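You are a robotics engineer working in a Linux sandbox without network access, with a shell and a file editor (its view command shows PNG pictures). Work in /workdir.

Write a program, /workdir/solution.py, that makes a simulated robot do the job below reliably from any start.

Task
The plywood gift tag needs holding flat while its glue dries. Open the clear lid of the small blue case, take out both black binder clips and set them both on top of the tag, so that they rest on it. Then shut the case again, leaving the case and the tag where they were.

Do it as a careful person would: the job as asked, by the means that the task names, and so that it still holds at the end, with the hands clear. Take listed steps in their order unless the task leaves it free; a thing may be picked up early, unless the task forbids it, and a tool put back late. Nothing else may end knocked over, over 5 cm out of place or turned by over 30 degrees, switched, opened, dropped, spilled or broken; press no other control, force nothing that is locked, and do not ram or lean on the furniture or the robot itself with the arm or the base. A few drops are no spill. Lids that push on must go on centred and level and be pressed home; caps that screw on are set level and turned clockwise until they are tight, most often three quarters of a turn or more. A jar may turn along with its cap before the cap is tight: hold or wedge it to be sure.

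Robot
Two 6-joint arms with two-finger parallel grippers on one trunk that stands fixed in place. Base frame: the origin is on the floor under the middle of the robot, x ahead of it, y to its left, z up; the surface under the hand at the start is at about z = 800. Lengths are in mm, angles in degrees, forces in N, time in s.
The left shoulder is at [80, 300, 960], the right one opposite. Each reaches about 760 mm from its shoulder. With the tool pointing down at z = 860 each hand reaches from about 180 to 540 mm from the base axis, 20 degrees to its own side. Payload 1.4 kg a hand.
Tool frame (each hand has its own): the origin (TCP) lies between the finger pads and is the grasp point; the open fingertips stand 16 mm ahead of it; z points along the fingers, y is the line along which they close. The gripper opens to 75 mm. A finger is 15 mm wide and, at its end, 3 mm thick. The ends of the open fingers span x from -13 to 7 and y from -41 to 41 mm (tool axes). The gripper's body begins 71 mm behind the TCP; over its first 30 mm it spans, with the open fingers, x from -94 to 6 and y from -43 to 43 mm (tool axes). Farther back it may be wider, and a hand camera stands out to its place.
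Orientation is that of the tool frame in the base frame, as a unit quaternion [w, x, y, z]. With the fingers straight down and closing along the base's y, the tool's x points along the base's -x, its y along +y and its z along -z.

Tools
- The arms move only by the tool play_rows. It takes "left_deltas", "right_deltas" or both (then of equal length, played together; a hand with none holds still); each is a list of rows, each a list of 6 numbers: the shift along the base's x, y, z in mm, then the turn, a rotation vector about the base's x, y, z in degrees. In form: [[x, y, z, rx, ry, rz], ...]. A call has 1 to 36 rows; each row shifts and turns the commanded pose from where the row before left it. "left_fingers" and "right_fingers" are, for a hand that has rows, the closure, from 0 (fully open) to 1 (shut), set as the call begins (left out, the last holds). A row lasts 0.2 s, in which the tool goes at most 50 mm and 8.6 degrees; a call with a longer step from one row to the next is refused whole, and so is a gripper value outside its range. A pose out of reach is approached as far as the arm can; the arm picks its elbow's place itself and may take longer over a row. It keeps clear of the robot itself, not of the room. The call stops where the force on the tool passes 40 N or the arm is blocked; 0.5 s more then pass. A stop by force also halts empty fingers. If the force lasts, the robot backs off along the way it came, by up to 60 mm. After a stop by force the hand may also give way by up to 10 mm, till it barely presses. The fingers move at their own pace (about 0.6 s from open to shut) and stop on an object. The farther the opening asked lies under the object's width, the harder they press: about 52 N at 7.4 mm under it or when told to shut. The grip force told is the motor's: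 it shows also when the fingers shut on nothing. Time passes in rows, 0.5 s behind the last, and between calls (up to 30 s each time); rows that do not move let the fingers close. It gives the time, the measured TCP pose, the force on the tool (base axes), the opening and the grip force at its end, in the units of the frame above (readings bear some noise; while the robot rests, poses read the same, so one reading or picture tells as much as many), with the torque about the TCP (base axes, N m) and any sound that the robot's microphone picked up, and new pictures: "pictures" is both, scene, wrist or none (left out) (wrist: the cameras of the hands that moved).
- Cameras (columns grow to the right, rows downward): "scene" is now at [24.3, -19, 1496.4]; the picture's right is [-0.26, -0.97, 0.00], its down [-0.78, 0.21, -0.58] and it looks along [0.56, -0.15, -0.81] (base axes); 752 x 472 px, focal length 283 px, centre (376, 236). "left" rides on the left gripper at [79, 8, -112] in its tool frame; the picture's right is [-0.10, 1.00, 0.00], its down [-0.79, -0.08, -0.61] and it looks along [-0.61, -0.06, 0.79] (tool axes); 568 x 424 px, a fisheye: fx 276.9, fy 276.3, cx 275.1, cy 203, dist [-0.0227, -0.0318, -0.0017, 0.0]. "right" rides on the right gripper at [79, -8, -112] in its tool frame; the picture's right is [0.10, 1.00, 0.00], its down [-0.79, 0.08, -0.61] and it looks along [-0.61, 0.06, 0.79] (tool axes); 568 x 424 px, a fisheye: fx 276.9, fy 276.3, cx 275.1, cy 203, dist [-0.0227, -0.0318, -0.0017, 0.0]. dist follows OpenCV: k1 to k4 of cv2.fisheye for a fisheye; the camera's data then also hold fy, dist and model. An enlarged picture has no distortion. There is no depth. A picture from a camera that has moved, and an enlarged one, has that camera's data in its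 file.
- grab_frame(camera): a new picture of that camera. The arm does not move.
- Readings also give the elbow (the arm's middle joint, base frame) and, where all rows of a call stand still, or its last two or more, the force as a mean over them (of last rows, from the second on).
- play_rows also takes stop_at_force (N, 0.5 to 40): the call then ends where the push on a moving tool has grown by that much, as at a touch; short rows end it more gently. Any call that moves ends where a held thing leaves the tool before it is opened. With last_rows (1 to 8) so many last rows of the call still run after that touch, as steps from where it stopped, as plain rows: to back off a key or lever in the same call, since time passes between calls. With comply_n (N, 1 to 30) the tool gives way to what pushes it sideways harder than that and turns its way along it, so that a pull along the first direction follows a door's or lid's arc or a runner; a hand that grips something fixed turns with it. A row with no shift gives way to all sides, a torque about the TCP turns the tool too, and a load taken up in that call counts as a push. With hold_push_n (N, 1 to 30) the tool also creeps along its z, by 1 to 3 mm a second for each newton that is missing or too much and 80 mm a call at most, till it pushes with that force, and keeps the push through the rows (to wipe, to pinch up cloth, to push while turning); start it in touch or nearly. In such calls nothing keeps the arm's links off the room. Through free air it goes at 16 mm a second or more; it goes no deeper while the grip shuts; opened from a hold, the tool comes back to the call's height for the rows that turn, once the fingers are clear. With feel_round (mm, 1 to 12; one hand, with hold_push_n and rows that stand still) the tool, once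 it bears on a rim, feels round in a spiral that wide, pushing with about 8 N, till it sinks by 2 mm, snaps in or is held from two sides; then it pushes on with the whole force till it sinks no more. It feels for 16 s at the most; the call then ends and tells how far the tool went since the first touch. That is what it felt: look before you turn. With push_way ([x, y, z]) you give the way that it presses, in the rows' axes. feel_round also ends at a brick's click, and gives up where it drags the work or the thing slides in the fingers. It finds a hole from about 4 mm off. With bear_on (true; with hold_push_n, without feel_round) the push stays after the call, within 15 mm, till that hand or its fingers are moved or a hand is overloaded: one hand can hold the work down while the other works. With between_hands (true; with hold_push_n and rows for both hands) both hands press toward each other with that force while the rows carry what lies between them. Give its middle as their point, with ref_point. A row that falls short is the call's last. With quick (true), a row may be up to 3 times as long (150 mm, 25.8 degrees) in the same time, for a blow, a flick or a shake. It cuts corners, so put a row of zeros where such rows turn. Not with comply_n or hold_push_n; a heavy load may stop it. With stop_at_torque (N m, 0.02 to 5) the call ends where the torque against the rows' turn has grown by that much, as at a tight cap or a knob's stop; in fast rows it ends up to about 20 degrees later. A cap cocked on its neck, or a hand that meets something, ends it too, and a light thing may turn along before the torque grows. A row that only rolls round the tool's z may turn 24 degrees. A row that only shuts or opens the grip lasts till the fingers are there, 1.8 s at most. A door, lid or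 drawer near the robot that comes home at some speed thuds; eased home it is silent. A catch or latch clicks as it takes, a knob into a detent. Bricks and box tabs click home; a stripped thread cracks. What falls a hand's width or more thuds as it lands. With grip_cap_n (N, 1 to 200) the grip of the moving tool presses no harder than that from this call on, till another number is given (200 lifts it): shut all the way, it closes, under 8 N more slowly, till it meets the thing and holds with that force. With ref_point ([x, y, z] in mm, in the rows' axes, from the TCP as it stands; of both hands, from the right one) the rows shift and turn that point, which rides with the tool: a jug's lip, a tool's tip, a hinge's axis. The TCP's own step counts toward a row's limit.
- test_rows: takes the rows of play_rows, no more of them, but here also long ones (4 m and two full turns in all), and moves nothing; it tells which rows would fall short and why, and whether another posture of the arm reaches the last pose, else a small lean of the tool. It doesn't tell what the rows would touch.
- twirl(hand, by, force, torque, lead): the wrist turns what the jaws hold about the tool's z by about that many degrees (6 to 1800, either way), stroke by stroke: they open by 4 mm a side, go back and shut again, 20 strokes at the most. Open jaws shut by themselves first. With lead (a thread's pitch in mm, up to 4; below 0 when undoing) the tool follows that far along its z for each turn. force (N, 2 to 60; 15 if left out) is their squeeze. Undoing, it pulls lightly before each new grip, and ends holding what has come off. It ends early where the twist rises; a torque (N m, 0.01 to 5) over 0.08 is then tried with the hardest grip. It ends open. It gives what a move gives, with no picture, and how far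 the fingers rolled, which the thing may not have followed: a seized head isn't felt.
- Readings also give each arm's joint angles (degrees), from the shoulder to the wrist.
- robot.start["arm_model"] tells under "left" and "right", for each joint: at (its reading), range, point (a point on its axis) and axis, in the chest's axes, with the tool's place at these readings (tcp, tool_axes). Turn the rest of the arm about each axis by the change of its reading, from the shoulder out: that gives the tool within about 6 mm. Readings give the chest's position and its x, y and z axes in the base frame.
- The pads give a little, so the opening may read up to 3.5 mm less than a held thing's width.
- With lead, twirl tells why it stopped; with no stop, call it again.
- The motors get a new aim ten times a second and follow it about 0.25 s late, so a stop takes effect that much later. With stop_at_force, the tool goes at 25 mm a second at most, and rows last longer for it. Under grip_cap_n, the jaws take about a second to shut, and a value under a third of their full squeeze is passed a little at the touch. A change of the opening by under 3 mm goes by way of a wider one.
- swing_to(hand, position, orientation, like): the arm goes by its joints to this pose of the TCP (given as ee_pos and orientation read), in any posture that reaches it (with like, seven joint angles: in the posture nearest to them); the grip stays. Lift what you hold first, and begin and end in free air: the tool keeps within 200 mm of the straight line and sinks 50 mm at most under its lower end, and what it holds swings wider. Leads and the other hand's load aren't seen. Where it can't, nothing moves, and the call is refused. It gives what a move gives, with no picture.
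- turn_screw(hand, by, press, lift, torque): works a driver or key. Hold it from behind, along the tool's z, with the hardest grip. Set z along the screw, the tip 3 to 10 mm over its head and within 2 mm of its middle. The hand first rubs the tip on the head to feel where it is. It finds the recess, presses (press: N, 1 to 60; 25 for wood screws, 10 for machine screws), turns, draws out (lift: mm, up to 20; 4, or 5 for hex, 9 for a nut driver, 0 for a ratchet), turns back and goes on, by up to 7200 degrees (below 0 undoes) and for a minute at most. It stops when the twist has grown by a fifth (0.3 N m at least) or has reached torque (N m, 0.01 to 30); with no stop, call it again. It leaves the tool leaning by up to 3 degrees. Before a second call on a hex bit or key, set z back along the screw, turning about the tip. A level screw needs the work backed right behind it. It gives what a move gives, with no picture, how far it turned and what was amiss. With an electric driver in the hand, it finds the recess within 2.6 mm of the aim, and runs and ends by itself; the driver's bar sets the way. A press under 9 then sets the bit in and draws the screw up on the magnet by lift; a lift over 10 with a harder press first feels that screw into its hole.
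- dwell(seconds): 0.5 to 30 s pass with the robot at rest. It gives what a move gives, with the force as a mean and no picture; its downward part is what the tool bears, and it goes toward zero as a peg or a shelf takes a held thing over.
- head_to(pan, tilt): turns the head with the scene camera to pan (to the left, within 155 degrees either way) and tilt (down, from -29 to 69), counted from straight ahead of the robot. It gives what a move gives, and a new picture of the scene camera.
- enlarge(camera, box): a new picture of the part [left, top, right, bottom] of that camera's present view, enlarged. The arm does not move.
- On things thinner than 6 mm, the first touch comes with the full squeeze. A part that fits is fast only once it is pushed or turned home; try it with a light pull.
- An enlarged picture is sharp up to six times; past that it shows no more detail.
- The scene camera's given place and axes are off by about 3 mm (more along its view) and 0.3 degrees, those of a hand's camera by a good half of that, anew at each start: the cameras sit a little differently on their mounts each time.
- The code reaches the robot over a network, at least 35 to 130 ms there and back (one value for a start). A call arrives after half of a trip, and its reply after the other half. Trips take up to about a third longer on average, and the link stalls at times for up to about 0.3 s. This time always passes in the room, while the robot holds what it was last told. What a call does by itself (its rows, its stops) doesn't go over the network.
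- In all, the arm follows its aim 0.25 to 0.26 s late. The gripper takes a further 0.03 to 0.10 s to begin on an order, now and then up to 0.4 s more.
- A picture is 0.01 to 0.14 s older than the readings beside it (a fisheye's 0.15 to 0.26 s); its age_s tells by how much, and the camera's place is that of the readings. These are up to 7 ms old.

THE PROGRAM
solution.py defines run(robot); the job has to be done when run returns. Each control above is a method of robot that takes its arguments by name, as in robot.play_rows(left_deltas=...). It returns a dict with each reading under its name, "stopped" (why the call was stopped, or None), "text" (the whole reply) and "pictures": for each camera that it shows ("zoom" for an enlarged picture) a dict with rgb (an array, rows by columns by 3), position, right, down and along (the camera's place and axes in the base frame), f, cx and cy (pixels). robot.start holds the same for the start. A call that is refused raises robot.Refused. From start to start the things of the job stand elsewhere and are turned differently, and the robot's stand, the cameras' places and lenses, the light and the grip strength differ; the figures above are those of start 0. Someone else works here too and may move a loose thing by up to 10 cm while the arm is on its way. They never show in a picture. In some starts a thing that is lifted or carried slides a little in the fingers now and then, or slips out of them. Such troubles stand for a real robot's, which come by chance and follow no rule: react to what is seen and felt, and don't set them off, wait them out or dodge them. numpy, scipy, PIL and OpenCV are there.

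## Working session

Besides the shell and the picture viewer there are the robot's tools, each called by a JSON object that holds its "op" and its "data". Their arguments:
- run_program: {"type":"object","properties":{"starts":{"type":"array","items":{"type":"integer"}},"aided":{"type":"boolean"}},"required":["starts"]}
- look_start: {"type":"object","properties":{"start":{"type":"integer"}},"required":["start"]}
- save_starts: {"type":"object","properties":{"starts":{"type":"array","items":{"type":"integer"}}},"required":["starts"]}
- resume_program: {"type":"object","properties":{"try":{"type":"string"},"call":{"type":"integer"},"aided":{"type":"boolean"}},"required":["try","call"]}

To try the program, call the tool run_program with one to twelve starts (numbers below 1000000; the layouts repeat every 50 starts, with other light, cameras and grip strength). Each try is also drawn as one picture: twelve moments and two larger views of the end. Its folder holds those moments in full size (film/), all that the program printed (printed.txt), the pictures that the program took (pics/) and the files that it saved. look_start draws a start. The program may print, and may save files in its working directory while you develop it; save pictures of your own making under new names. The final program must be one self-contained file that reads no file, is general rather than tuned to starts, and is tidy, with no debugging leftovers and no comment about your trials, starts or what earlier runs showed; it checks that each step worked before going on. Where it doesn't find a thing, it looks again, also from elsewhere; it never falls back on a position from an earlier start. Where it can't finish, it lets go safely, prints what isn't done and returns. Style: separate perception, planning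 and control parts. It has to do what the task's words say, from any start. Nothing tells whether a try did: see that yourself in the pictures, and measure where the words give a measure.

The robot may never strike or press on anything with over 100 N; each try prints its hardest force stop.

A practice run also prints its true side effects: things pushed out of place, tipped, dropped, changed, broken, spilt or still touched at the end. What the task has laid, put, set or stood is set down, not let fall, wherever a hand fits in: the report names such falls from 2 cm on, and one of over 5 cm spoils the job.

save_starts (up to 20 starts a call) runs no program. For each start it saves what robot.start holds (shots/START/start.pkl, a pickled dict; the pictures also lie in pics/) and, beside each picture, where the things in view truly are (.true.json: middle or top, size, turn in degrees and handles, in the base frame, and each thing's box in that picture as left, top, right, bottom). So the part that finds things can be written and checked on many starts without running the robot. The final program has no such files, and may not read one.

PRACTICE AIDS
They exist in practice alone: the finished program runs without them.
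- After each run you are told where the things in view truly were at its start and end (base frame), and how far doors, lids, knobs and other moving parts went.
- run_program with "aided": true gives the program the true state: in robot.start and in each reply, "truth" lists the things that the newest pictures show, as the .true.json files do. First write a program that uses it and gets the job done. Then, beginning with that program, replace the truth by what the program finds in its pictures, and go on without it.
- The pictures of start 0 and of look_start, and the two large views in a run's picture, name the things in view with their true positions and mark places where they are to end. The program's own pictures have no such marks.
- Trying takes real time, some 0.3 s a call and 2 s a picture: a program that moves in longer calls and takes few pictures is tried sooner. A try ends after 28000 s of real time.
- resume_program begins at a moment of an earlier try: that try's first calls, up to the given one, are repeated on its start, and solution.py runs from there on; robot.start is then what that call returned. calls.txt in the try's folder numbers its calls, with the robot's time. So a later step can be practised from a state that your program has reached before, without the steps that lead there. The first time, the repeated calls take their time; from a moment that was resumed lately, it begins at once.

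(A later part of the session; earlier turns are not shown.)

{"op": "run_program", "data": {"starts": [26,28,29,31,32,34,2,3,8,13], "aided": true}}

```text
start 26: the program ran to its end; ended at 183 s after 79 calls; force stops 0; side effects: none; picture: runs/025_start26/film.png
truly, at the start (base frame, mm): clip case lid middle [484.0, 150.0, 831.0], turned to -0.0 degrees (shut 0.0, open 120.0); binder clip middle [485.0, 175.0, 811.0], turned -85.0 degrees; plywood gift tag middle [394.0, -70.0, 801.0], turned 38.0 degrees; binder clip middle [485.0, 125.0, 811.0], turned -85.0 degrees; clip case middle [485.0, 150.0, 815.0], turned -90.0 degrees; grey ink pad lid middle [629.0, -422.0, 820.0], turned 2.0 degrees; grey ink pad middle [629.0, -422.0, 814.0], turned 2.0 degrees; embosser crank middle [707.0, 375.0, 870.0], turned to 0.0 degrees (shut 0.0, open 360.0); stamps drawer middle [548.0, 415.0, 618.0], slid to 0.0 (shut 0.0, open 340.0); masking tape strip middle [742.0, -274.0, 813.0], turned -90.0 degrees; background stamp middle [770.0, -413.0, 817.0], turned -89.0 degrees; card panel middle [767.0, -166.0, 810.0], its own corners [[696.0, -113.0, 810.0], [698.0, -222.0, 810.0], [839.0, -219.0, 810.0], [837.0, -110.0, 810.0]], 100% lying open; stamping press lid middle [799.0, -396.0, 812.0], turned to 181.0 degrees (shut 0.0, open 181.0); inks drawer middle [548.0, 415.0, 514.0], slid to 0.0 (shut 0.0, open 340.0); foam pad middle [799.0, -405.0, 807.0], its own corners [[686.0, -327.0, 807.0], [694.0, -493.0, 806.0], [912.0, -482.0, 807.0], [904.0, -317.0, 807.0]], 100% lying open; glass craft mat middle [808.0, -244.0, 802.0], turned -90.0 degrees
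truly, at the end (base frame, mm): clip case lid middle [487.0, 151.0, 831.0], turned to -0.0 degrees (shut 0.0, open 120.0); binder clip middle [409.0, -62.0, 811.0], turned 176.0 degrees; plywood gift tag middle [394.0, -70.0, 801.0], turned 38.0 degrees; binder clip middle [378.0, -85.0, 811.0], turned -142.0 degrees; clip case middle [488.0, 151.0, 815.0], turned -89.0 degrees; grey ink pad lid middle [629.0, -422.0, 820.0], turned 2.0 degrees; grey ink pad middle [629.0, -422.0, 814.0], turned 2.0 degrees; stamps drawer middle [548.0, 415.0, 618.0], slid to 0.0 (shut 0.0, open 340.0); embosser crank middle [707.0, 375.0, 870.0], turned to 0.0 degrees (shut 0.0, open 360.0); masking tape strip middle [742.0, -274.0, 813.0], turned -90.0 degrees; background stamp middle [770.0, -413.0, 817.0], turned -89.0 degrees; inks drawer middle [548.0, 415.0, 514.0], slid to 0.0 (shut 0.0, open 340.0)
truly, parts that move: clip case lid turns from 0 (shut) to 120 (open) degrees: -0 at the start, -0 to 105.3 on the way, -0 at the end; embosser crank turns from 0 (shut) to 360 (open) degrees: 0 at the start, 0 to 0 on the way, 0 at the end; stamps drawer slides from 0 (shut) to 340 (open) mm: 0 at the start, 0 to 0 on the way, 0 at the end; stamping press lid turns from 0 (shut) to 181 (open) degrees: 181 at the start, 181 to 181 on the way, 181 at the end; inks drawer slides from 0 (shut) to 340 (open) mm: 0 at the start, 0 to 0 on the way, 0 at the end; embossing folder leaf turns from 0 (shut) to 112 (open) degrees: -0 at the start, -0 to -0 on the way, -0 at the end; embosser platform slides from 0 (shut) to 252 (open) mm: 0 at the start, 0 to 0 on the way, 0 at the end
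Done: both clips rest on the tag and the case is shut.

start 28: the program ran to its end; ended at 274 s after 117 calls; force stops 0; side effects: none; picture: runs/025_start28/film.png
truly, at the start (base frame, mm): clip case lid middle [484.0, 100.0, 831.0], turned to -0.0 degrees (shut 0.0, open 120.0); binder clip middle [485.0, 125.0, 811.0], turned -85.0 degrees; plywood gift tag middle [454.0, -189.0, 801.0], turned -72.0 degrees; binder clip middle [485.0, 75.0, 811.0], turned -85.0 degrees; clip case middle [485.0, 100.0, 815.0], turned -90.0 degrees; grey ink pad lid middle [629.0, -472.0, 820.0], turned 2.0 degrees; grey ink pad middle [629.0, -472.0, 814.0], turned 2.0 degrees; embosser crank middle [707.0, 325.0, 870.0], turned to 0.0 degrees (shut 0.0, open 360.0); stamps drawer middle [548.0, 365.0, 618.0], slid to 0.0 (shut 0.0, open 340.0); masking tape strip middle [742.0, -324.0, 813.0], turned -90.0 degrees; card panel middle [767.0, -216.0, 810.0], its own corners [[696.0, -163.0, 810.0], [698.0, -272.0, 810.0], [839.0, -269.0, 810.0], [837.0, -160.0, 810.0]], 100% lying open; inks drawer middle [548.0, 365.0, 514.0], slid to 0.0 (shut 0.0, open 340.0); background stamp middle [770.0, -463.0, 817.0], turned -89.0 degrees; scrap paper sheet middle [798.0, -238.0, 809.0], its own corners [[689.0, -156.0, 809.0], [690.0, -321.0, 809.0], [907.0, -320.0, 809.0], [906.0, -154.0, 809.0]], 100% lying open; stamping press middle [798.0, -240.0, 812.0], turned -90.0 degrees; glass craft mat middle [808.0, -294.0, 802.0], turned -90.0 degrees
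truly, at the end (base frame, mm): clip case lid middle [489.0, 101.0, 831.0], turned to -0.0 degrees (shut 0.0, open 120.0); binder clip middle [463.0, -204.0, 811.0], turned -32.0 degrees; plywood gift tag middle [454.0, -189.0, 801.0], turned -72.0 degrees; binder clip middle [448.0, -167.0, 811.0], turned -73.0 degrees; grey ink pad lid middle [629.0, -472.0, 820.0], turned 2.0 degrees; grey ink pad middle [629.0, -472.0, 814.0], turned 2.0 degrees; clip case middle [490.0, 101.0, 815.0], turned -89.0 degrees; stamps drawer middle [548.0, 365.0, 618.0], slid to 0.0 (shut 0.0, open 340.0); embosser crank middle [707.0, 325.0, 870.0], turned to 0.0 degrees (shut 0.0, open 360.0); masking tape strip middle [742.0, -324.0, 813.0], turned -90.0 degrees; background stamp middle [770.0, -463.0, 817.0], turned -89.0 degrees; inks drawer middle [548.0, 365.0, 514.0], slid to 0.0 (shut 0.0, open 340.0); card panel middle [767.0, -216.0, 810.0], its own corners [[696.0, -163.0, 810.0], [698.0, -272.0, 810.0], [839.0, -269.0, 810.0], [837.0, -160.0, 810.0]], 100% lying open
truly, parts that move: clip case lid turns from 0 (shut) to 120 (open) degrees: -0 at the start, -0 to 104.5 on the way, -0 at the end; embosser crank turns from 0 (shut) to 360 (open) degrees: 0 at the start, 0 to 0 on the way, 0 at the end; stamps drawer slides from 0 (shut) to 340 (open) mm: 0 at the start, 0 to 0 on the way, 0 at the end; inks drawer slides from 0 (shut) to 340 (open) mm: 0 at the start, 0 to 0 on the way, 0 at the end; embossing folder leaf turns from 0 (shut) to 112 (open) degrees: -0 at the start, -0 to -0 on the way, -0 at the end; embosser platform slides from 0 (shut) to 252 (open) mm: 0 at the start, 0 to 0 on the way, 0 at the end; stamping press lid turns from 0 (shut) to 181 (open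) degrees: 181 at the start, 181 to 181 on the way, 181 at the end
Done: both clips rest on the tag and the case is shut.

start 29: the program ran to its end; ended at 193 s after 87 calls; force stops 0; side effects: none; picture: runs/025_start29/film.png
truly, at the start (base frame, mm): clip case lid middle [484.0, 150.0, 831.0], turned to -0.0 degrees (shut 0.0, open 120.0); binder clip middle [485.0, 175.0, 811.0], turned -85.0 degrees; plywood gift tag middle [392.0, -101.0, 801.0], turned -131.0 degrees; binder clip middle [485.0, 125.0, 811.0], turned -85.0 degrees; clip case middle [485.0, 150.0, 815.0], turned -90.0 degrees; grey ink pad lid middle [629.0, -422.0, 820.0], turned 2.0 degrees; grey ink pad middle [629.0, -422.0, 814.0], turned 2.0 degrees; embosser crank middle [707.0, 375.0, 870.0], turned to 0.0 degrees (shut 0.0, open 360.0); stamps drawer middle [548.0, 415.0, 618.0], slid to 0.0 (shut 0.0, open 340.0); masking tape strip middle [742.0, -274.0, 813.0], turned -90.0 degrees; background stamp middle [770.0, -413.0, 817.0], turned -89.0 degrees; card panel middle [767.0, -166.0, 810.0], its own corners [[696.0, -113.0, 810.0], [698.0, -222.0, 810.0], [839.0, -219.0, 810.0], [837.0, -110.0, 810.0]], 100% lying open; stamping press lid middle [799.0, -396.0, 812.0], turned to 181.0 degrees (shut 0.0, open 181.0); inks drawer middle [548.0, 415.0, 514.0], slid to 0.0 (shut 0.0, open 340.0); scrap paper sheet middle [798.0, -188.0, 809.0], its own corners [[689.0, -106.0, 809.0], [690.0, -271.0, 809.0], [907.0, -270.0, 809.0], [906.0, -104.0, 809.0]], 100% lying open; glass craft mat middle [808.0, -244.0, 802.0], turned -90.0 degrees
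truly, at the end (base frame, mm): clip case lid middle [487.0, 151.0, 831.0], turned to -0.0 degrees (shut 0.0, open 120.0); binder clip middle [378.0, -123.0, 811.0], turned -131.0 degrees; plywood gift tag middle [392.0, -101.0, 801.0], turned -131.0 degrees; binder clip middle [410.0, -87.0, 811.0], turned -128.0 degrees; clip case middle [488.0, 151.0, 815.0], turned -89.0 degrees; grey ink pad lid middle [629.0, -422.0, 820.0], turned 2.0 degrees; grey ink pad middle [629.0, -422.0, 814.0], turned 2.0 degrees; stamps drawer middle [548.0, 415.0, 618.0], slid to 0.0 (shut 0.0, open 340.0); embosser crank middle [707.0, 375.0, 870.0], turned to 0.0 degrees (shut 0.0, open 360.0); masking tape strip middle [742.0, -274.0, 813.0], turned -90.0 degrees; background stamp middle [770.0, -413.0, 817.0], turned -89.0 degrees; inks drawer middle [548.0, 415.0, 514.0], slid to 0.0 (shut 0.0, open 340.0)
truly, parts that move: clip case lid turns from 0 (shut) to 120 (open) degrees: -0 at the start, -0 to 105.2 on the way, -0 at the end; embosser crank turns from 0 (shut) to 360 (open) degrees: 0 at the start, 0 to 0 on the way, 0 at the end; stamps drawer slides from 0 (shut) to 340 (open) mm: 0 at the start, 0 to 0 on the way, 0 at the end; stamping press lid turns from 0 (shut) to 181 (open) degrees: 181 at the start, 181 to 181 on the way, 181 at the end; inks drawer slides from 0 (shut) to 340 (open) mm: 0 at the start, 0 to 0 on the way, 0 at the end; embossing folder leaf turns from 0 (shut) to 112 (open) degrees: -0 at the start, -0 to -0 on the way, -0 at the end; embosser platform slides from 0 (shut) to 252 (open) mm: 0 at the start, 0 to 0 on the way, 0 at the end
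Done: both clips rest on the tag and the case is shut.

start 31: the program ran to its end; ended at 180 s after 78 calls; force stops 0; side effects: none; picture: runs/025_start31/film.png
truly, at the start (base frame, mm): clip case lid middle [434.0, 150.0, 831.0], turned to -0.0 degrees (shut 0.0, open 120.0); binder clip middle [435.0, 175.0, 811.0], turned -85.0 degrees; plywood gift tag middle [376.0, -15.0, 801.0], turned 47.0 degrees; binder clip middle [435.0, 125.0, 811.0], turned -85.0 degrees; clip case middle [435.0, 150.0, 815.0], turned -90.0 degrees; grey ink pad lid middle [579.0, -422.0, 820.0], turned 2.0 degrees; grey ink pad middle [579.0, -422.0, 814.0], turned 2.0 degrees; embosser crank middle [657.0, 375.0, 870.0], turned to 0.0 degrees (shut 0.0, open 360.0); masking tape strip middle [692.0, -274.0, 813.0], turned -90.0 degrees; stamps drawer middle [498.0, 415.0, 618.0], slid to 0.0 (shut 0.0, open 340.0); background stamp middle [720.0, -413.0, 817.0], turned -89.0 degrees; card panel middle [717.0, -166.0, 810.0], its own corners [[646.0, -113.0, 810.0], [648.0, -222.0, 810.0], [789.0, -219.0, 810.0], [787.0, -110.0, 810.0]], 100% lying open; stamping press lid middle [749.0, -396.0, 812.0], turned to 181.0 degrees (shut 0.0, open 181.0); glass craft mat middle [758.0, -244.0, 802.0], turned -90.0 degrees; foam pad middle [749.0, -405.0, 807.0], its own corners [[636.0, -327.0, 807.0], [644.0, -493.0, 806.0], [862.0, -482.0, 807.0], [854.0, -317.0, 807.0]], 100% lying open; scrap paper sheet middle [748.0, -188.0, 809.0], its own corners [[639.0, -106.0, 809.0], [640.0, -271.0, 809.0], [857.0, -270.0, 809.0], [856.0, -104.0, 809.0]], 100% lying open
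truly, at the end (base frame, mm): clip case lid middle [439.0, 150.0, 831.0], turned to -0.0 degrees (shut 0.0, open 120.0); binder clip middle [390.0, -7.0, 811.0], turned -174.0 degrees; plywood gift tag middle [376.0, -15.0, 801.0], turned 47.0 degrees; binder clip middle [362.0, -35.0, 811.0], turned -133.0 degrees; grey ink pad lid middle [579.0, -422.0, 820.0], turned 2.0 degrees; grey ink pad middle [579.0, -422.0, 814.0], turned 2.0 degrees; clip case middle [441.0, 150.0, 815.0], turned -89.0 degrees; embosser crank middle [657.0, 375.0, 870.0], turned to 0.0 degrees (shut 0.0, open 360.0); stamps drawer middle [498.0, 415.0, 618.0], slid to 0.0 (shut 0.0, open 340.0); masking tape strip middle [692.0, -274.0, 813.0], turned -90.0 degrees; background stamp middle [720.0, -413.0, 817.0], turned -89.0 degrees; stamping press lid middle [749.0, -396.0, 812.0], turned to 181.0 degrees (shut 0.0, open 181.0); foam pad middle [749.0, -405.0, 807.0], its own corners [[636.0, -327.0, 807.0], [644.0, -493.0, 806.0], [862.0, -482.0, 807.0], [854.0, -317.0, 807.0]], 100% lying open; inks drawer middle [498.0, 415.0, 514.0], slid to 0.0 (shut 0.0, open 340.0); card panel middle [717.0, -166.0, 810.0], its own corners [[646.0, -113.0, 810.0], [648.0, -222.0, 810.0], [789.0, -219.0, 810.0], [787.0, -110.0, 810.0]], 100% lying open; glass craft mat middle [758.0, -244.0, 802.0], turned -90.0 degrees
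truly, parts that move: clip case lid turns from 0 (shut) to 120 (open) degrees: -0 at the start, -0 to 105.5 on the way, -0 at the end; embosser crank turns from 0 (shut) to 360 (open) degrees: 0 at the start, 0 to 0 on the way, 0 at the end; stamps drawer slides from 0 (shut) to 340 (open) mm: 0 at the start, 0 to 0 on the way, 0 at the end; stamping press lid turns from 0 (shut) to 181 (open) degrees: 181 at the start, 181 to 181 on the way, 181 at the end; inks drawer slides from 0 (shut) to 340 (open) mm: 0 at the start, 0 to 0 on the way, 0 at the end; embossing folder leaf turns from 0 (shut) to 112 (open) degrees: -0 at the start, -0 to -0 on the way, -0 at the end; embosser platform slides from 0 (shut) to 252 (open) mm: 0 at the start, 0 to 0 on the way, 0 at the end
Done: both clips rest on the tag and the case is shut.

start 32: the program ran to its end; ended at 184 s after 79 calls; force stops 0; side effects: none; picture: runs/025_start32/film.png
truly, at the start (base frame, mm): clip case lid middle [484.0, 100.0, 831.0], turned to -0.0 degrees (shut 0.0, open 120.0); binder clip middle [485.0, 125.0, 811.0], turned -85.0 degrees; plywood gift tag middle [452.0, -32.0, 801.0], turned 172.0 degrees; binder clip middle [485.0, 75.0, 811.0], turned -85.0 degrees; clip case middle [485.0, 100.0, 815.0], turned -90.0 degrees; grey ink pad lid middle [629.0, -472.0, 820.0], turned 2.0 degrees; grey ink pad middle [629.0, -472.0, 814.0], turned 2.0 degrees; embosser crank middle [707.0, 325.0, 870.0], turned to 0.0 degrees (shut 0.0, open 360.0); stamps drawer middle [548.0, 365.0, 618.0], slid to 0.0 (shut 0.0, open 340.0); masking tape strip middle [742.0, -324.0, 813.0], turned -90.0 degrees; card panel middle [767.0, -216.0, 810.0], its own corners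 [[696.0, -163.0, 810.0], [698.0, -272.0, 810.0], [839.0, -269.0, 810.0], [837.0, -160.0, 810.0]], 100% lying open; inks drawer middle [548.0, 365.0, 514.0], slid to 0.0 (shut 0.0, open 340.0); background stamp middle [770.0, -463.0, 817.0], turned -89.0 degrees; scrap paper sheet middle [798.0, -238.0, 809.0], its own corners [[689.0, -156.0, 809.0], [690.0, -321.0, 809.0], [907.0, -320.0, 809.0], [906.0, -154.0, 809.0]], 100% lying open; stamping press middle [798.0, -240.0, 812.0], turned -90.0 degrees; glass craft mat middle [808.0, -294.0, 802.0], turned -90.0 degrees
truly, at the end (base frame, mm): clip case lid middle [484.0, 102.0, 831.0], turned to -0.0 degrees (shut 0.0, open 120.0); binder clip middle [439.0, -39.0, 811.0], turned -128.0 degrees; plywood gift tag middle [452.0, -32.0, 801.0], turned 172.0 degrees; binder clip middle [479.0, -41.0, 811.0], turned -165.0 degrees; grey ink pad lid middle [629.0, -472.0, 820.0], turned 2.0 degrees; grey ink pad middle [629.0, -472.0, 814.0], turned 2.0 degrees; clip case middle [485.0, 102.0, 815.0], turned -89.0 degrees; stamps drawer middle [548.0, 365.0, 618.0], slid to 0.0 (shut 0.0, open 340.0); embosser crank middle [707.0, 325.0, 870.0], turned to 0.0 degrees (shut 0.0, open 360.0); masking tape strip middle [742.0, -324.0, 813.0], turned -90.0 degrees; inks drawer middle [548.0, 365.0, 514.0], slid to 0.0 (shut 0.0, open 340.0); background stamp middle [770.0, -463.0, 817.0], turned -89.0 degrees
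truly, parts that move: clip case lid turns from 0 (shut) to 120 (open) degrees: -0 at the start, -0 to 106.1 on the way, -0 at the end; embosser crank turns from 0 (shut) to 360 (open) degrees: 0 at the start, 0 to 0 on the way, 0 at the end; stamps drawer slides from 0 (shut) to 340 (open) mm: 0 at the start, 0 to 0 on the way, 0 at the end; inks drawer slides from 0 (shut) to 340 (open) mm: 0 at the start, 0 to 0 on the way, 0 at the end; embossing folder leaf turns from 0 (shut) to 112 (open) degrees: -0 at the start, -0 to -0 on the way, -0 at the end; embosser platform slides from 0 (shut) to 252 (open) mm: 0 at the start, 0 to 0 on the way, 0 at the end
Done: both clips rest on the tag and the case is shut.

start 34: the program ran to its end; ended at 206 s after 93 calls; force stops 0; side effects: none; picture: runs/025_start34/film.png
truly, at the start (base frame, mm): clip case lid middle [434.0, 100.0, 831.0], turned to -0.0 degrees (shut 0.0, open 120.0); binder clip middle [435.0, 125.0, 811.0], turned -85.0 degrees; plywood gift tag middle [490.0, -46.0, 801.0], turned 92.0 degrees; binder clip middle [435.0, 75.0, 811.0], turned -85.0 degrees; clip case middle [435.0, 100.0, 815.0], turned -90.0 degrees; grey ink pad lid middle [579.0, -472.0, 820.0], turned 2.0 degrees; grey ink pad middle [579.0, -472.0, 814.0], turned 2.0 degrees; embosser crank middle [657.0, 325.0, 870.0], turned to 0.0 degrees (shut 0.0, open 360.0); stamps drawer middle [498.0, 365.0, 618.0], slid to 0.0 (shut 0.0, open 340.0); masking tape strip middle [692.0, -324.0, 813.0], turned -90.0 degrees; card panel middle [717.0, -216.0, 810.0], its own corners [[646.0, -163.0, 810.0], [648.0, -272.0, 810.0], [789.0, -269.0, 810.0], [787.0, -160.0, 810.0]], 100% lying open; scrap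 paper sheet middle [748.0, -238.0, 809.0], its own corners [[639.0, -156.0, 809.0], [640.0, -321.0, 809.0], [857.0, -320.0, 809.0], [856.0, -154.0, 809.0]], 100% lying open; stamping press middle [748.0, -240.0, 812.0], turned -90.0 degrees; background stamp middle [720.0, -463.0, 817.0], turned -89.0 degrees; glass craft mat middle [758.0, -294.0, 802.0], turned -90.0 degrees; stamping press lid middle [749.0, -446.0, 812.0], turned to 181.0 degrees (shut 0.0, open 181.0)
truly, at the end (base frame, mm): clip case lid middle [437.0, 102.0, 831.0], turned to -0.0 degrees (shut 0.0, open 120.0); binder clip middle [490.0, -23.0, 811.0], turned -104.0 degrees; plywood gift tag middle [490.0, -46.0, 801.0], turned 92.0 degrees; binder clip middle [495.0, -69.0, 811.0], turned -87.0 degrees; grey ink pad lid middle [579.0, -472.0, 820.0], turned 2.0 degrees; grey ink pad middle [579.0, -472.0, 814.0], turned 2.0 degrees; embosser crank middle [657.0, 325.0, 870.0], turned to 0.0 degrees (shut 0.0, open 360.0); clip case middle [438.0, 102.0, 815.0], turned -90.0 degrees; stamps drawer middle [498.0, 365.0, 618.0], slid to 0.0 (shut 0.0, open 340.0); masking tape strip middle [692.0, -324.0, 813.0], turned -90.0 degrees; background stamp middle [720.0, -463.0, 817.0], turned -89.0 degrees; card panel middle [717.0, -216.0, 810.0], its own corners [[646.0, -163.0, 810.0], [648.0, -272.0, 810.0], [789.0, -269.0, 810.0], [787.0, -160.0, 810.0]], 100% lying open; stamping press lid middle [749.0, -446.0, 812.0], turned to 181.0 degrees (shut 0.0, open 181.0); foam pad middle [749.0, -455.0, 807.0], its own corners [[636.0, -377.0, 807.0], [644.0, -543.0, 806.0], [862.0, -532.0, 807.0], [854.0, -367.0, 807.0]], 100% lying open; inks drawer middle [498.0, 365.0, 514.0], slid to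 0.0 (shut 0.0, open 340.0); glass craft mat middle [758.0, -294.0, 802.0], turned -90.0 degrees
truly, parts that move: clip case lid turns from 0 (shut) to 120 (open) degrees: -0 at the start, -0 to 106.3 on the way, -0 at the end; embosser crank turns from 0 (shut) to 360 (open) degrees: 0 at the start, 0 to 0 on the way, 0 at the end; stamps drawer slides from 0 (shut) to 340 (open) mm: 0 at the start, 0 to 0 on the way, 0 at the end; stamping press lid turns from 0 (shut) to 181 (open) degrees: 181 at the start, 181 to 181 on the way, 181 at the end; inks drawer slides from 0 (shut) to 340 (open) mm: 0 at the start, 0 to 0 on the way, 0 at the end; embossing folder leaf turns from 0 (shut) to 112 (open) degrees: -0 at the start, -0 to -0 on the way, -0 at the end; embosser platform slides from 0 (shut) to 252 (open) mm: 0 at the start, 0 to 0 on the way, 0 at the end
Done: both clips rest on the tag and the case is shut.

start 2: the program ran to its end; ended at 222 s after 99 calls; force stops 0; side effects: none; picture: runs/025_start2/film.png
truly, at the start (base frame, mm): clip case lid middle [534.0, 150.0, 831.0], turned to -0.0 degrees (shut 0.0, open 120.0); binder clip middle [535.0, 175.0, 811.0], turned -85.0 degrees; plywood gift tag middle [452.0, -107.0, 801.0], turned -18.0 degrees; binder clip middle [535.0, 125.0, 811.0], turned -85.0 degrees; clip case middle [535.0, 150.0, 815.0], turned -90.0 degrees; grey ink pad lid middle [679.0, -422.0, 820.0], turned 2.0 degrees; grey ink pad middle [679.0, -422.0, 814.0], turned 2.0 degrees; stamps drawer middle [598.0, 415.0, 618.0], slid to 0.0 (shut 0.0, open 340.0); embosser crank middle [757.0, 375.0, 870.0], turned to 0.0 degrees (shut 0.0, open 360.0); masking tape strip middle [792.0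, -274.0, 813.0], turned -90.0 degrees; inks drawer middle [598.0, 415.0, 514.0], slid to 0.0 (shut 0.0, open 340.0); background stamp middle [820.0, -413.0, 817.0], turned -89.0 degrees
truly, at the end (base frame, mm): clip case lid middle [537.0, 153.0, 831.0], turned to -0.0 degrees (shut 0.0, open 120.0); binder clip middle [473.0, -105.0, 811.0], turned -98.0 degrees; plywood gift tag middle [452.0, -107.0, 801.0], turned -18.0 degrees; binder clip middle [431.0, -94.0, 811.0], turned -16.0 degrees; clip case middle [539.0, 153.0, 815.0], turned -90.0 degrees; grey ink pad lid middle [679.0, -422.0, 820.0], turned 2.0 degrees; grey ink pad middle [679.0, -422.0, 814.0], turned 2.0 degrees; stamps drawer middle [598.0, 415.0, 618.0], slid to 0.0 (shut 0.0, open 340.0); embosser crank middle [757.0, 375.0, 870.0], turned to 0.0 degrees (shut 0.0, open 360.0)
truly, parts that move: clip case lid turns from 0 (shut) to 120 (open) degrees: -0 at the start, -0 to 105.9 on the way, -0 at the end; stamps drawer slides from 0 (shut) to 340 (open) mm: 0 at the start, 0 to 0 on the way, 0 at the end; embosser crank turns from 0 (shut) to 360 (open) degrees: 0 at the start, 0 to 0 on the way, 0 at the end; inks drawer slides from 0 (shut) to 340 (open) mm: 0 at the start, 0 to 0 on the way, 0 at the end; embossing folder leaf turns from 0 (shut) to 112 (open) degrees: -0 at the start, -0 to -0 on the way, -0 at the end; embosser platform slides from 0 (shut) to 252 (open) mm: 0 at the start, 0 to 0 on the way, 0 at the end
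Done: both clips rest on the tag and the case is shut.

start 3: the program ran to its end; ended at 236 s after 101 calls; force stops 0; side effects: none; picture: runs/025_start3/film.png
truly, at the start (base frame, mm): clip case lid middle [434.0, 100.0, 831.0], turned to -0.0 degrees (shut 0.0, open 120.0); binder clip middle [435.0, 125.0, 811.0], turned -85.0 degrees; plywood gift tag middle [479.0, -23.0, 801.0], turned 60.0 degrees; binder clip middle [435.0, 75.0, 811.0], turned -85.0 degrees; clip case middle [435.0, 100.0, 815.0], turned -90.0 degrees; grey ink pad lid middle [579.0, -472.0, 820.0], turned 2.0 degrees; grey ink pad middle [579.0, -472.0, 814.0], turned 2.0 degrees; embosser crank middle [657.0, 325.0, 870.0], turned to 0.0 degrees (shut 0.0, open 360.0); stamps drawer middle [498.0, 365.0, 618.0], slid to 0.0 (shut 0.0, open 340.0); masking tape strip middle [692.0, -324.0, 813.0], turned -90.0 degrees; card panel middle [717.0, -216.0, 810.0], its own corners [[646.0, -163.0, 810.0], [648.0, -272.0, 810.0], [789.0, -269.0, 810.0], [787.0, -160.0, 810.0]], 100% lying open; scrap paper sheet middle [748.0, -238.0, 809.0], its own corners [[639.0, -156.0, 809.0], [640.0, -321.0, 809.0], [857.0, -320.0, 809.0], [856.0, -154.0, 809.0]], 100% lying open; stamping press middle [748.0, -240.0, 812.0], turned -90.0 degrees; background stamp middle [720.0, -463.0, 817.0], turned -89.0 degrees; glass craft mat middle [758.0, -294.0, 802.0], turned -90.0 degrees; stamping press lid middle [749.0, -446.0, 812.0], turned to 181.0 degrees (shut 0.0, open 181.0)
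truly, at the end (base frame, mm): clip case lid middle [436.0, 104.0, 831.0], turned to -0.0 degrees (shut 0.0, open 120.0); binder clip middle [475.0, -39.0, 811.0], turned -79.0 degrees; plywood gift tag middle [479.0, -23.0, 801.0], turned 60.0 degrees; binder clip middle [496.0, -1.0, 811.0], turned -70.0 degrees; grey ink pad lid middle [579.0, -472.0, 820.0], turned 2.0 degrees; grey ink pad middle [579.0, -472.0, 814.0], turned 2.0 degrees; embosser crank middle [657.0, 325.0, 870.0], turned to 0.0 degrees (shut 0.0, open 360.0); clip case middle [438.0, 104.0, 815.0], turned -90.0 degrees; stamps drawer middle [498.0, 365.0, 618.0], slid to 0.0 (shut 0.0, open 340.0); masking tape strip middle [692.0, -324.0, 813.0], turned -90.0 degrees; background stamp middle [720.0, -463.0, 817.0], turned -89.0 degrees; card panel middle [717.0, -216.0, 810.0], its own corners [[646.0, -163.0, 810.0], [648.0, -272.0, 810.0], [789.0, -269.0, 810.0], [787.0, -160.0, 810.0]], 100% lying open; stamping press lid middle [749.0, -446.0, 812.0], turned to 181.0 degrees (shut 0.0, open 181.0); inks drawer middle [498.0, 365.0, 514.0], slid to 0.0 (shut 0.0, open 340.0); foam pad middle [749.0, -455.0, 807.0], its own corners [[636.0, -377.0, 807.0], [644.0, -543.0, 806.0], [862.0, -532.0, 807.0], [854.0, -367.0, 807.0]], 100% lying open; glass craft mat middle [758.0, -294.0, 802.0], turned -90.0 degrees
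truly, parts that move: clip case lid turns from 0 (shut) to 120 (open) degrees: -0 at the start, -0 to 112.5 on the way, -0 at the end; embosser crank turns from 0 (shut) to 360 (open) degrees: 0 at the start, 0 to 0 on the way, 0 at the end; stamps drawer slides from 0 (shut) to 340 (open) mm: 0 at the start, 0 to 0 on the way, 0 at the end; stamping press lid turns from 0 (shut) to 181 (open) degrees: 181 at the start, 181 to 181 on the way, 181 at the end; inks drawer slides from 0 (shut) to 340 (open) mm: 0 at the start, 0 to 0 on the way, 0 at the end; embossing folder leaf turns from 0 (shut) to 112 (open) degrees: -0 at the start, -0 to -0 on the way, -0 at the end; embosser platform slides from 0 (shut) to 252 (open) mm: 0 at the start, 0 to 0 on the way, 0 at the end
Done: both clips rest on the tag and the case is shut.

start 8: the program ran to its end; ended at 256 s after 116 calls; force stops 0; side effects: none; picture: runs/025_start8/film.png
truly, at the start (base frame, mm): clip case lid middle [534.0, 150.0, 831.0], turned to -0.0 degrees (shut 0.0, open 120.0); binder clip middle [535.0, 175.0, 811.0], turned -85.0 degrees; plywood gift tag middle [485.0, -19.0, 801.0], turned 158.0 degrees; binder clip middle [535.0, 125.0, 811.0], turned -85.0 degrees; clip case middle [535.0, 150.0, 815.0], turned -90.0 degrees; grey ink pad lid middle [679.0, -422.0, 820.0], turned 2.0 degrees; grey ink pad middle [679.0, -422.0, 814.0], turned 2.0 degrees; stamps drawer middle [598.0, 415.0, 618.0], slid to 0.0 (shut 0.0, open 340.0); embosser crank middle [757.0, 375.0, 870.0], turned to 0.0 degrees (shut 0.0, open 360.0); masking tape strip middle [792.0, -274.0, 813.0], turned -90.0 degrees; background stamp middle [820.0, -413.0, 817.0], turned -89.0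 degrees; inks drawer middle [598.0, 415.0, 514.0], slid to 0.0 (shut 0.0, open 340.0); card panel middle [817.0, -166.0, 810.0], its own corners [[746.0, -113.0, 810.0], [748.0, -222.0, 810.0], [889.0, -219.0, 810.0], [887.0, -110.0, 810.0]], 100% lying open
truly, at the end (base frame, mm): clip case lid middle [538.0, 152.0, 831.0], turned to -0.0 degrees (shut 0.0, open 120.0); binder clip middle [473.0, -8.0, 811.0], turned -75.0 degrees; plywood gift tag middle [485.0, -19.0, 801.0], turned 158.0 degrees; binder clip middle [511.0, -33.0, 811.0], turned -94.0 degrees; clip case middle [540.0, 152.0, 815.0], turned -89.0 degrees; grey ink pad lid middle [679.0, -422.0, 820.0], turned 2.0 degrees; grey ink pad middle [679.0, -422.0, 814.0], turned 2.0 degrees; stamps drawer middle [598.0, 415.0, 618.0], slid to 0.0 (shut 0.0, open 340.0); embosser crank middle [757.0, 375.0, 870.0], turned to 0.0 degrees (shut 0.0, open 360.0); inks drawer middle [598.0, 415.0, 514.0], slid to 0.0 (shut 0.0, open 340.0)
truly, parts that move: clip case lid turns from 0 (shut) to 120 (open) degrees: -0 at the start, -0 to 106.5 on the way, -0 at the end; stamps drawer slides from 0 (shut) to 340 (open) mm: 0 at the start, 0 to 0 on the way, 0 at the end; embosser crank turns from 0 (shut) to 360 (open) degrees: 0 at the start, 0 to 0 on the way, 0 at the end; inks drawer slides from 0 (shut) to 340 (open) mm: 0 at the start, 0 to 0 on the way, 0 at the end; embossing folder leaf turns from 0 (shut) to 112 (open) degrees: -0 at the start, -0 to -0 on the way, -0 at the end; embosser platform slides from 0 (shut) to 252 (open) mm: 0 at the start, 0 to 0 on the way, 0 at the end
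Looking again, as the right hand does not hold what it should
Done: both clips rest on the tag and the case is shut.

start 13: the program ran to its end; ended at 214 s after 93 calls; force stops 0; side effects: none; picture: runs/025_start13/film.png
truly, at the start (base frame, mm): clip case lid middle [534.0, 150.0, 831.0], turned to -0.0 degrees (shut 0.0, open 120.0); binder clip middle [535.0, 175.0, 811.0], turned -85.0 degrees; plywood gift tag middle [504.0, -4.0, 801.0], turned 6.0 degrees; binder clip middle [535.0, 125.0, 811.0], turned -85.0 degrees; clip case middle [535.0, 150.0, 815.0], turned -90.0 degrees; grey ink pad lid middle [679.0, -422.0, 820.0], turned 2.0 degrees; grey ink pad middle [679.0, -422.0, 814.0], turned 2.0 degrees; stamps drawer middle [598.0, 415.0, 618.0], slid to 0.0 (shut 0.0, open 340.0); embosser crank middle [757.0, 375.0, 870.0], turned to 0.0 degrees (shut 0.0, open 360.0); masking tape strip middle [792.0, -274.0, 813.0], turned -90.0 degrees; inks drawer middle [598.0, 415.0, 514.0], slid to 0.0 (shut 0.0, open 340.0); background stamp middle [820.0, -413.0, 817.0], turned -89.0 degrees; card panel middle [817.0, -166.0, 810.0], its own corners [[746.0, -113.0, 810.0], [748.0, -222.0, 810.0], [889.0, -219.0, 810.0], [887.0, -110.0, 810.0]], 100% lying open
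truly, at the end (base frame, mm): clip case lid middle [537.0, 150.0, 831.0], turned to -0.0 degrees (shut 0.0, open 120.0); binder clip middle [527.0, -9.0, 811.0], turned -95.0 degrees; plywood gift tag middle [504.0, -4.0, 801.0], turned 6.0 degrees; binder clip middle [483.0, -15.0, 811.0], turned -174.0 degrees; clip case middle [539.0, 150.0, 815.0], turned -89.0 degrees; grey ink pad lid middle [679.0, -422.0, 820.0], turned 2.0 degrees; grey ink pad middle [679.0, -422.0, 814.0], turned 2.0 degrees; stamps drawer middle [598.0, 415.0, 618.0], slid to 0.0 (shut 0.0, open 340.0); embosser crank middle [757.0, 375.0, 870.0], turned to 0.0 degrees (shut 0.0, open 360.0)
truly, parts that move: clip case lid turns from 0 (shut) to 120 (open) degrees: -0 at the start, -0 to 105.8 on the way, -0 at the end; stamps drawer slides from 0 (shut) to 340 (open) mm: 0 at the start, 0 to 0 on the way, 0 at the end; embosser crank turns from 0 (shut) to 360 (open) degrees: 0 at the start, 0 to 0 on the way, 0 at the end; inks drawer slides from 0 (shut) to 340 (open) mm: 0 at the start, 0 to 0 on the way, 0 at the end; embossing folder leaf turns from 0 (shut) to 112 (open) degrees: -0 at the start, -0 to -0 on the way, -0 at the end; embosser platform slides from 0 (shut) to 252 (open) mm: 0 at the start, 0 to 0 on the way, 0 at the end
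Done: both clips rest on the tag and the case is shut.
```

```bash
cd /workdir; python3 dev/sm.py 025 | cut -c1-330
```

```text
025_start13 l60:0>105 [L20/0 r3.2 y0 relay] [L35/0 r60.9 y-84 s6.9] sag8.2(0.64) sag10.6(0.67) [L25/0 r6.5 y-3 s5.9] l45:0>72 l30:0>0 <#90 heard: thud> <#93 t214 Done: both clips rest on the tag and the case is shut.>
    min: loc 68.00 case 0.64 clip 0.53 tag 0.63 | scene tag 0.79 clip2 - clip3max 0.00 | settle max 1.7
025_start2 l60:0>105 [L20/0 r3.2 y0 relay] sag4.9(0.55) sag3.9(0.61) [R25/0 r46.6 y72 s6.9] [L30/0 r4.0 y-8 s7.4] l45:0>72 l30:0>0 <#95 heard: thud> <#99 t222 Done: both clips rest on the tag and the case is shut.>
    min: loc 60.00 case 0.57 clip 0.52 tag 0.58 | scene tag 0.78 clip2 - clip3max 0.00 | settle max 2.0
025_start26 l60:0>105 [L20/0 r3.0 y-52 s6.9] [L20/0 r7.7 y-92 s6.7] l30:0>72 l30:0>0 <#79 t182 Done: both clips rest on the tag and the case is shut.>
    min: loc 125.00 case 0.59 clip 0.58 tag 0.77 | scene tag 0.80 clip2 - clip3max 0.00 | settle max 1.7
025_start28 l60:0>105 [L20/0 r3.0 y-20 relay] [R20/0 r59.9 y17 s6.9] [L20/0 r7.6 y0 relay] [R20/0 r31.3 y57 s6.7] l40:0>72 l30:0>0 <#117 t274 Done: both clips rest on the tag and the case is shut.>
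    min: loc 102.00 case 0.59 clip 0.61 tag 0.76 | scene tag 0.82 clip2 - clip3max 0.00 | settle max 2.3
025_start29 l60:0>105 [L20/0 r3.0 y-40 s6.9] [L20/0 r7.6 y-40 s7.0] l40:0>72 l30:0>0 <#87 t193 Done: both clips rest on the tag and the case is shut.>
    min: loc 85.00 case 0.63 clip 0.58 tag 0.63 | scene tag 0.87 clip2 - clip3max 0.00 | settle max 1.5
025_start3 l60:0>105 [L20/0 r3.1 y0 relay] [L30/0 r35.0 y19 s6.0] [L25/0 r5.7 y9 s6.7] l30:0>72 l30:0>0 <#96 heard: thud> <#101 t236 Done: both clips rest on the tag and the case is shut.>
    min: loc 121.00 case 0.63 clip 0.57 tag 0.77 | scene tag 0.82 clip2 - clip3max 0.00 | settle max 1.4
025_start31 l60:0>105 [L20/0 r3.0 y-42 s6.9] [L20/0 r7.5 y-82 s8.2] l20:0>72 l30:0>0 <#74 heard: thud> <#78 t180 Done: both clips rest on the tag and the case is shut.>
    min: loc 121.00 case 0.64 clip 0.53 tag 0.70 | scene tag 0.78 clip2 - clip3max 0.00 | settle max 1.3
025_start32 l60:0>105 [L20/0 r3.0 y-77 s6.5] [L20/0 r7.6 y-37 s9.0] l35:0>72 l30:0>0 <#79 t184 Done: both clips rest on the tag and the case is shut.>
    min: loc 116.00 case 0.61 clip 0.56 tag 0.79 | scene tag 0.81 clip2 - clip3max 0.00 | settle max 2.0
025_start34 l60:0>105 [R20/0 r3.1 y2 s6.9] [L20/0 r7.3 y-7 s7.4] l30:0>72 l30:0>0 <#88 heard: thud> <#93 t206 Done: both clips rest on the tag and the case is shut.>
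    min: loc 123.00 case 0.60 clip 0.53 tag 0.63 | scene tag 0.85 clip2 - clip3max 0.00 | settle max 1.7
025_start8 l60:0>105 [L20/0 r3.2 y0 relay] [R30/0 r18.0 y67 s6.9] <#50 t100 Looking again, as the right hand does not hold what it should> [L25/0 r0.1 y-2 s5.4] [L20/0 r7.5 y17 s6.9] l45:0>72 l30:0>0 <#112 heard: thud> <#116 t256 Done: both clips rest on the tag and the case is shut.>
    min: loc 0.00 case 0.61 clip 0.38 tag 0.78 | scene tag 0.77 clip2 - clip3max 0.00 | settle max 1.6
```

View /workdir/runs/025_start8/film.png

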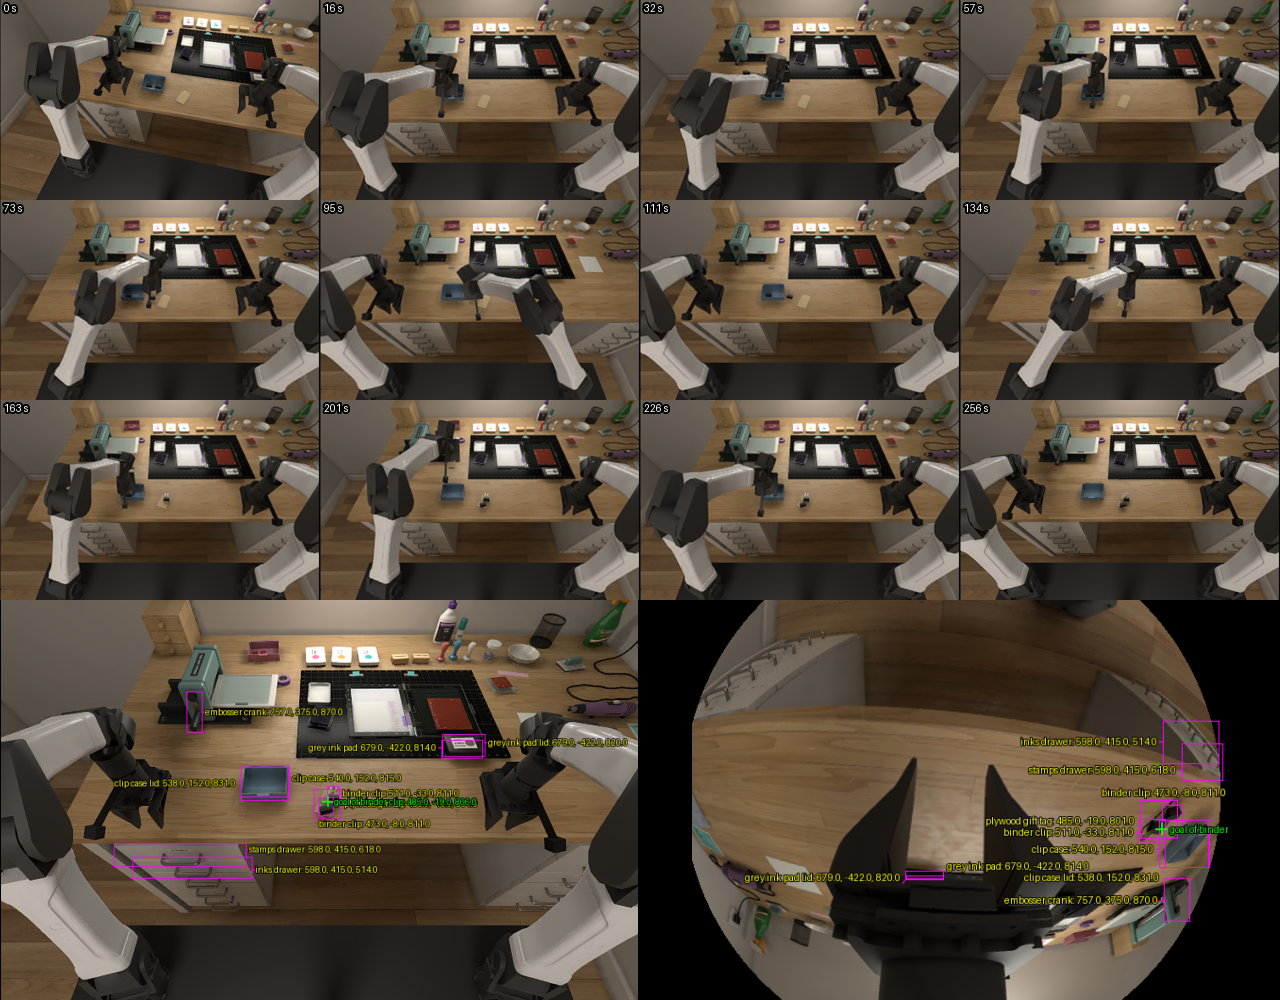

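```bash
cd /workdir; grep -n "" runs/025_start8/say.txt | sed -n 30,85p | cut -c1-230; ls runs/025_start8/pics | tr '\n' ' '
```

```text
30:   #27 t54 follow left 10 to [ 511.9  120.   821.6 -177.6] miss [-0.3 -0.1  0.4] rot [ 0.1 -0.2 -0.1] F [ 0.1 -0.9  2.3] w 41.0
31:   #27 t54 settled miss [-0.3 -0.1  0.4]
32:   #28 t57 hold 31.4
33:   #29 t59 follow left 8 to [ 511.9  120.   864.6 -177.6] miss [2.6 0.2 4.2] rot [-0.1 -0.6  0.3] F [ 0.3  0.9 -2.9] w 31.4
34:   #29 t59 hold 31.4
35:     sag 1.0 score 0.59 0.0s
36:   #31 t62 follow left 14 to [497.   40.  844.6 180. ] miss [ 1.7 -0.8  0.7] rot [ 0.  -0.2  0.1] F [-1.3  2.1  1. ] w 31.4
37:   #31 t62 hold 31.4
38:     sag 1.5 score 0.53 0.0s
39:     locate n=217 shift [-0.  -0.2 -0.7] [ 0.   0.1 -0. ]
40:   #34 t65 follow left 6 to [497.   40.  823.1 180. ] miss [1.4 0.3 0.4] rot [ 0.  -0.3  0.1] F [-1.5  0.2  1.6] w 31.4
41:   #38 t70 settled miss [-1.   0.4  0.3]
42:   #40 t73 follow left 6 to [497.8  39.4 854.8 179.9] miss [-1.2  0.3  2.9] rot [-0.  0. -0.] F [ 0.7  0.3 -2.1] w 38.4
43:   #41 t80 follow left 31 to [ 360.  380.  900. -180.] miss [ 0.3 -0.4  0.3] rot [-0.1  0.2  0.1] F [ 3.   0.4 -0.2] w 38.4
44:     find_clips [('[520.2  40.8 800.    0.7]', 0.78), ('[534.1 172.  802.    5.8]', 0.66), ('[636.2  44.9 800.  -89.5]', 0.21), ('[485.  103.6 802.  117.1]', 0.13)]
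45:     fit_tag [482.5 -22.  800.  -22.4] 0.85
46:#42 t80 examine 0.7s case [532.9 147.1 800.    0.3] lid 108.5 tag [482.5 -22.  800.  -22.4] clips ['[520.2  40.8 800.    0.7]', '[534.1 172.  802.    5.8]']
47:#43 t80 plan 0.3s Grip(hand='right', pitch=30, heading=0, sag=0.0) room 18.0 to [505.6 -25.  803.   67.6] slack 6.9 bare 182 spare 7
48:   #44 t90 follow right 34 to [ 494.7   40.5  861.4 -179.3] miss [ 0.9 -1.3 -2. ] rot [-0.2 -0.1 -0.2] F [-3.7 -4.3  0.9] w 41.0
49:     locate n=0 shift [0. 0. 0.] [0. 0. 0.]
50:     hand fit clip [520.2  40.8 800.    0.7] -> [519.9  32.2 800.    6.4] 0.38
51:   #46 t93 follow right 11 to [ 494.6   29.4  819.4 -173.6] miss [-0.  -0.  -1.9] rot [-0.2  0.1  0.3] F [6.9 6.  0.9] w 41.0
52:   #49 t97 settled miss [ 0.4  0.6 -0.1]
53:   #50 t100 hold 0.0
54:#50 t100 PRINT Looking again, as the right hand does not hold what it should
55:#50 t100 WITHDRAW
56:   #52 t104 follow right 6 to [ 495.4   29.5  852.  -173.7] miss [-0.2 -0.1  3.3] rot [ 0.2 -0.4 -0.1] F [ 1.6  0.  -3.1] w 41.4
57:   #53 t111 follow right 34 to [ 360. -380.  900. -180.] miss [ 0.4  0.9 -2.8] rot [ 0.2  0.1 -0. ] F [2.  0.3 0.5] w 41.4
58:     find_clips [('[526.   51.8 800.  -11.5]', 0.73), ('[534.1 172.1 802.    6.2]', 0.66), ('[513.8  90.7 802.    7.8]', 0.4), ('[637.1  44.5 800.  -87.8]', 0.21)]
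59:     fit_tag [482.5 -21.8 800.  -22.4] 0.84
60:#54 t111 examine 0.9s case [532.9 147.1 800.    0.3] lid 108.2 tag [482.5 -21.8 800.  -22.4] clips ['[526.   51.8 800.  -11.5]', '[534.1 172.1 802.    6.2]']
61:#55 t111 plan 0.7s Grip(hand='left', pitch=25, heading=0, sag=0.0) room 0.1 to [506.3 -34.9 803.   -2.4] slack 5.4 bare 190 spare 7
62:   #56 t120 follow left 28 to [502.3  56.6 861.5 168.5] miss [-0.1 -0.5 -1.7] rot [ 0.1  0.1 -0. ] F [-5.1  4.   0. ] w 41.3
63:     locate n=173 shift [-0.1  0.7 -0.1] [-0.1 -0.  -0.1]
64:     hand fit clip [526.   51.8 800.  -11.5] -> [526.5  52.3 800.  -11.5] 0.67
65:   #58 t123 follow left 10 to [502.8  57.1 819.5 168.5] miss [-0.7  0.8 -1.1] rot [0.3 0.4 0.1] F [0.1 0.2 2.3] w 41.3
66:   #59 t124 settled miss [-0.2  0.7  0.1]
67:   #60 t127 hold 30.9
68:   #61 t129 follow left 5 to [502.8  57.1 843.5 168.5] miss [ 1.8 -0.1  4.1] rot [-0.2 -0.2  0. ] F [-0.3  1.4 -2.6] w 30.9
69:   #61 t129 hold 30.9
70:     sag 0.0 score 0.58 0.0s
71:   #63 t131 follow left 9 to [482.1 -33.8 846.5 177.6] miss [-0.9 -0.4 -1.4] rot [ 0.3  0.1 -0. ] F [ 1.8 -1.7 -0.3] w 30.9
72:   #63 t131 hold 30.9
73:     sag 1.0 score 0.60 0.0s
74:     locate n=218 shift [-0.1 -0.5 -1.3] [ 0.3 -0.1  0.1]
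75:     hand fit tag [482.5 -21.8 800.  -22.4] -> [482.2 -21.6 800.  -22.4] 0.81
76:   #66 t134 follow left 6 to [481.8 -33.6 825.5 177.6] miss [ 1.2 -0.8  0.6] rot [ 0.  -0.2 -0. ] F [ 0.7 -0.7  0.9] w 30.9
77:   #72 t141 settled miss [-0.  -0.4 -1.5]
78:   #74 t145 follow left 6 to [482.  -33.5 860.7 178.1] miss [-0.4  0.2  2.9] rot [ 0.2  0.1 -0.2] F [ 0.2  0.6 -2.1] w 37.9
79:   #75 t152 follow left 33 to [360. 380. 900. 180.] miss [-0.3  1.   1.4] rot [-0.3  0.1  0.2] F [3.5 0.5 0.4] w 37.9
80:     find_clips [('[509.4 -35.7 803.   -3.1]', 0.77), ('[534.1 172.4 802.    6. ]', 0.65), ('[639.1  45.  800.  -89.5]', 0.25)]
81:     fit_tag [482.  -21.6 800.  -22.2] 0.83
82:#76 t152 examine 0.9s case [533.  147.7 800.    0.2] lid 108.8 tag [482.  -21.6 800.  -22.2] clips ['[509.4 -35.7 803.   -3.1]', '[534.1 172.4 802.    6. ]']
83:#77 t152 plan 0.3s Grip(hand='left', pitch=20, heading=0, sag=0.0) room 7.5 to [472.9  -8.2 803.   17.8] slack 6.9 bare 173 spare 7
84:   #78 t160 follow left 21 to [ 511.3  170.   863.6 -174. ] miss [0.3 1.6 0.1] rot [ 0.  -0.   0.1] F [-5.4  2.4  0. ] w 40.9
85:     locate n=204 shift [ 0.1 -0.3  2.2] [-0.3 -0.   0.1]
000_left.json 000_left.png 000_right.json 000_right.png 000_scene.json 000_scene.png 001_zoom.json 001_zoom.png 003_zoom.json 003_zoom.png 006_scene.json 006_scene.png 007_zoom.json 007_zoom.png 008_zoom.json 008_zoom.png 009_zoom.json 009_zoom.png 010_zoom.json 010_zoom.png 011_zoom.json 011_zoom.png 012_zoom.json 012_zoom.png 013_zoom.json 013_zoom.png 016_left.json 016_left.png 019_left.json 019_left.png 028_zoom.json 028_zoom.png 029_zoom.json 029_zoom.png 032_left.json 032_left.png 037_zoom.json 037_zoom.png 040_zoom.json 040_zoom.png 041_left.json 041_left.png 053_zoom.json 053_zoom.png 054_zoom.json 054_zoom.png 057_right.json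 057_right.png 069_zoom.json 069_zoom.png 070_zoom.json 070_zoom.png 073_left.json 073_left.png 079_zoom.json 079_zoom.png 081_zoom.json 081_zoom.png 082_left.json 082_left.png 096_zoom.json 096_zoom.png 097_zoom.json 097_zoom.png 099_left.json 099_left.png 104_zoom.json 104_zoom.png 107_zoom.json 107_zoom.png 108_left.json 108_left.png 116_zoom.json 116_zoom.png 118_left.json 118_left.png 121_left.json 121_left.png 129_zoom.json 129_zoom.png 132_left.json 132_left.png 134_left.json 134_left.png 144_zoom.json 144_zoom.png 
```

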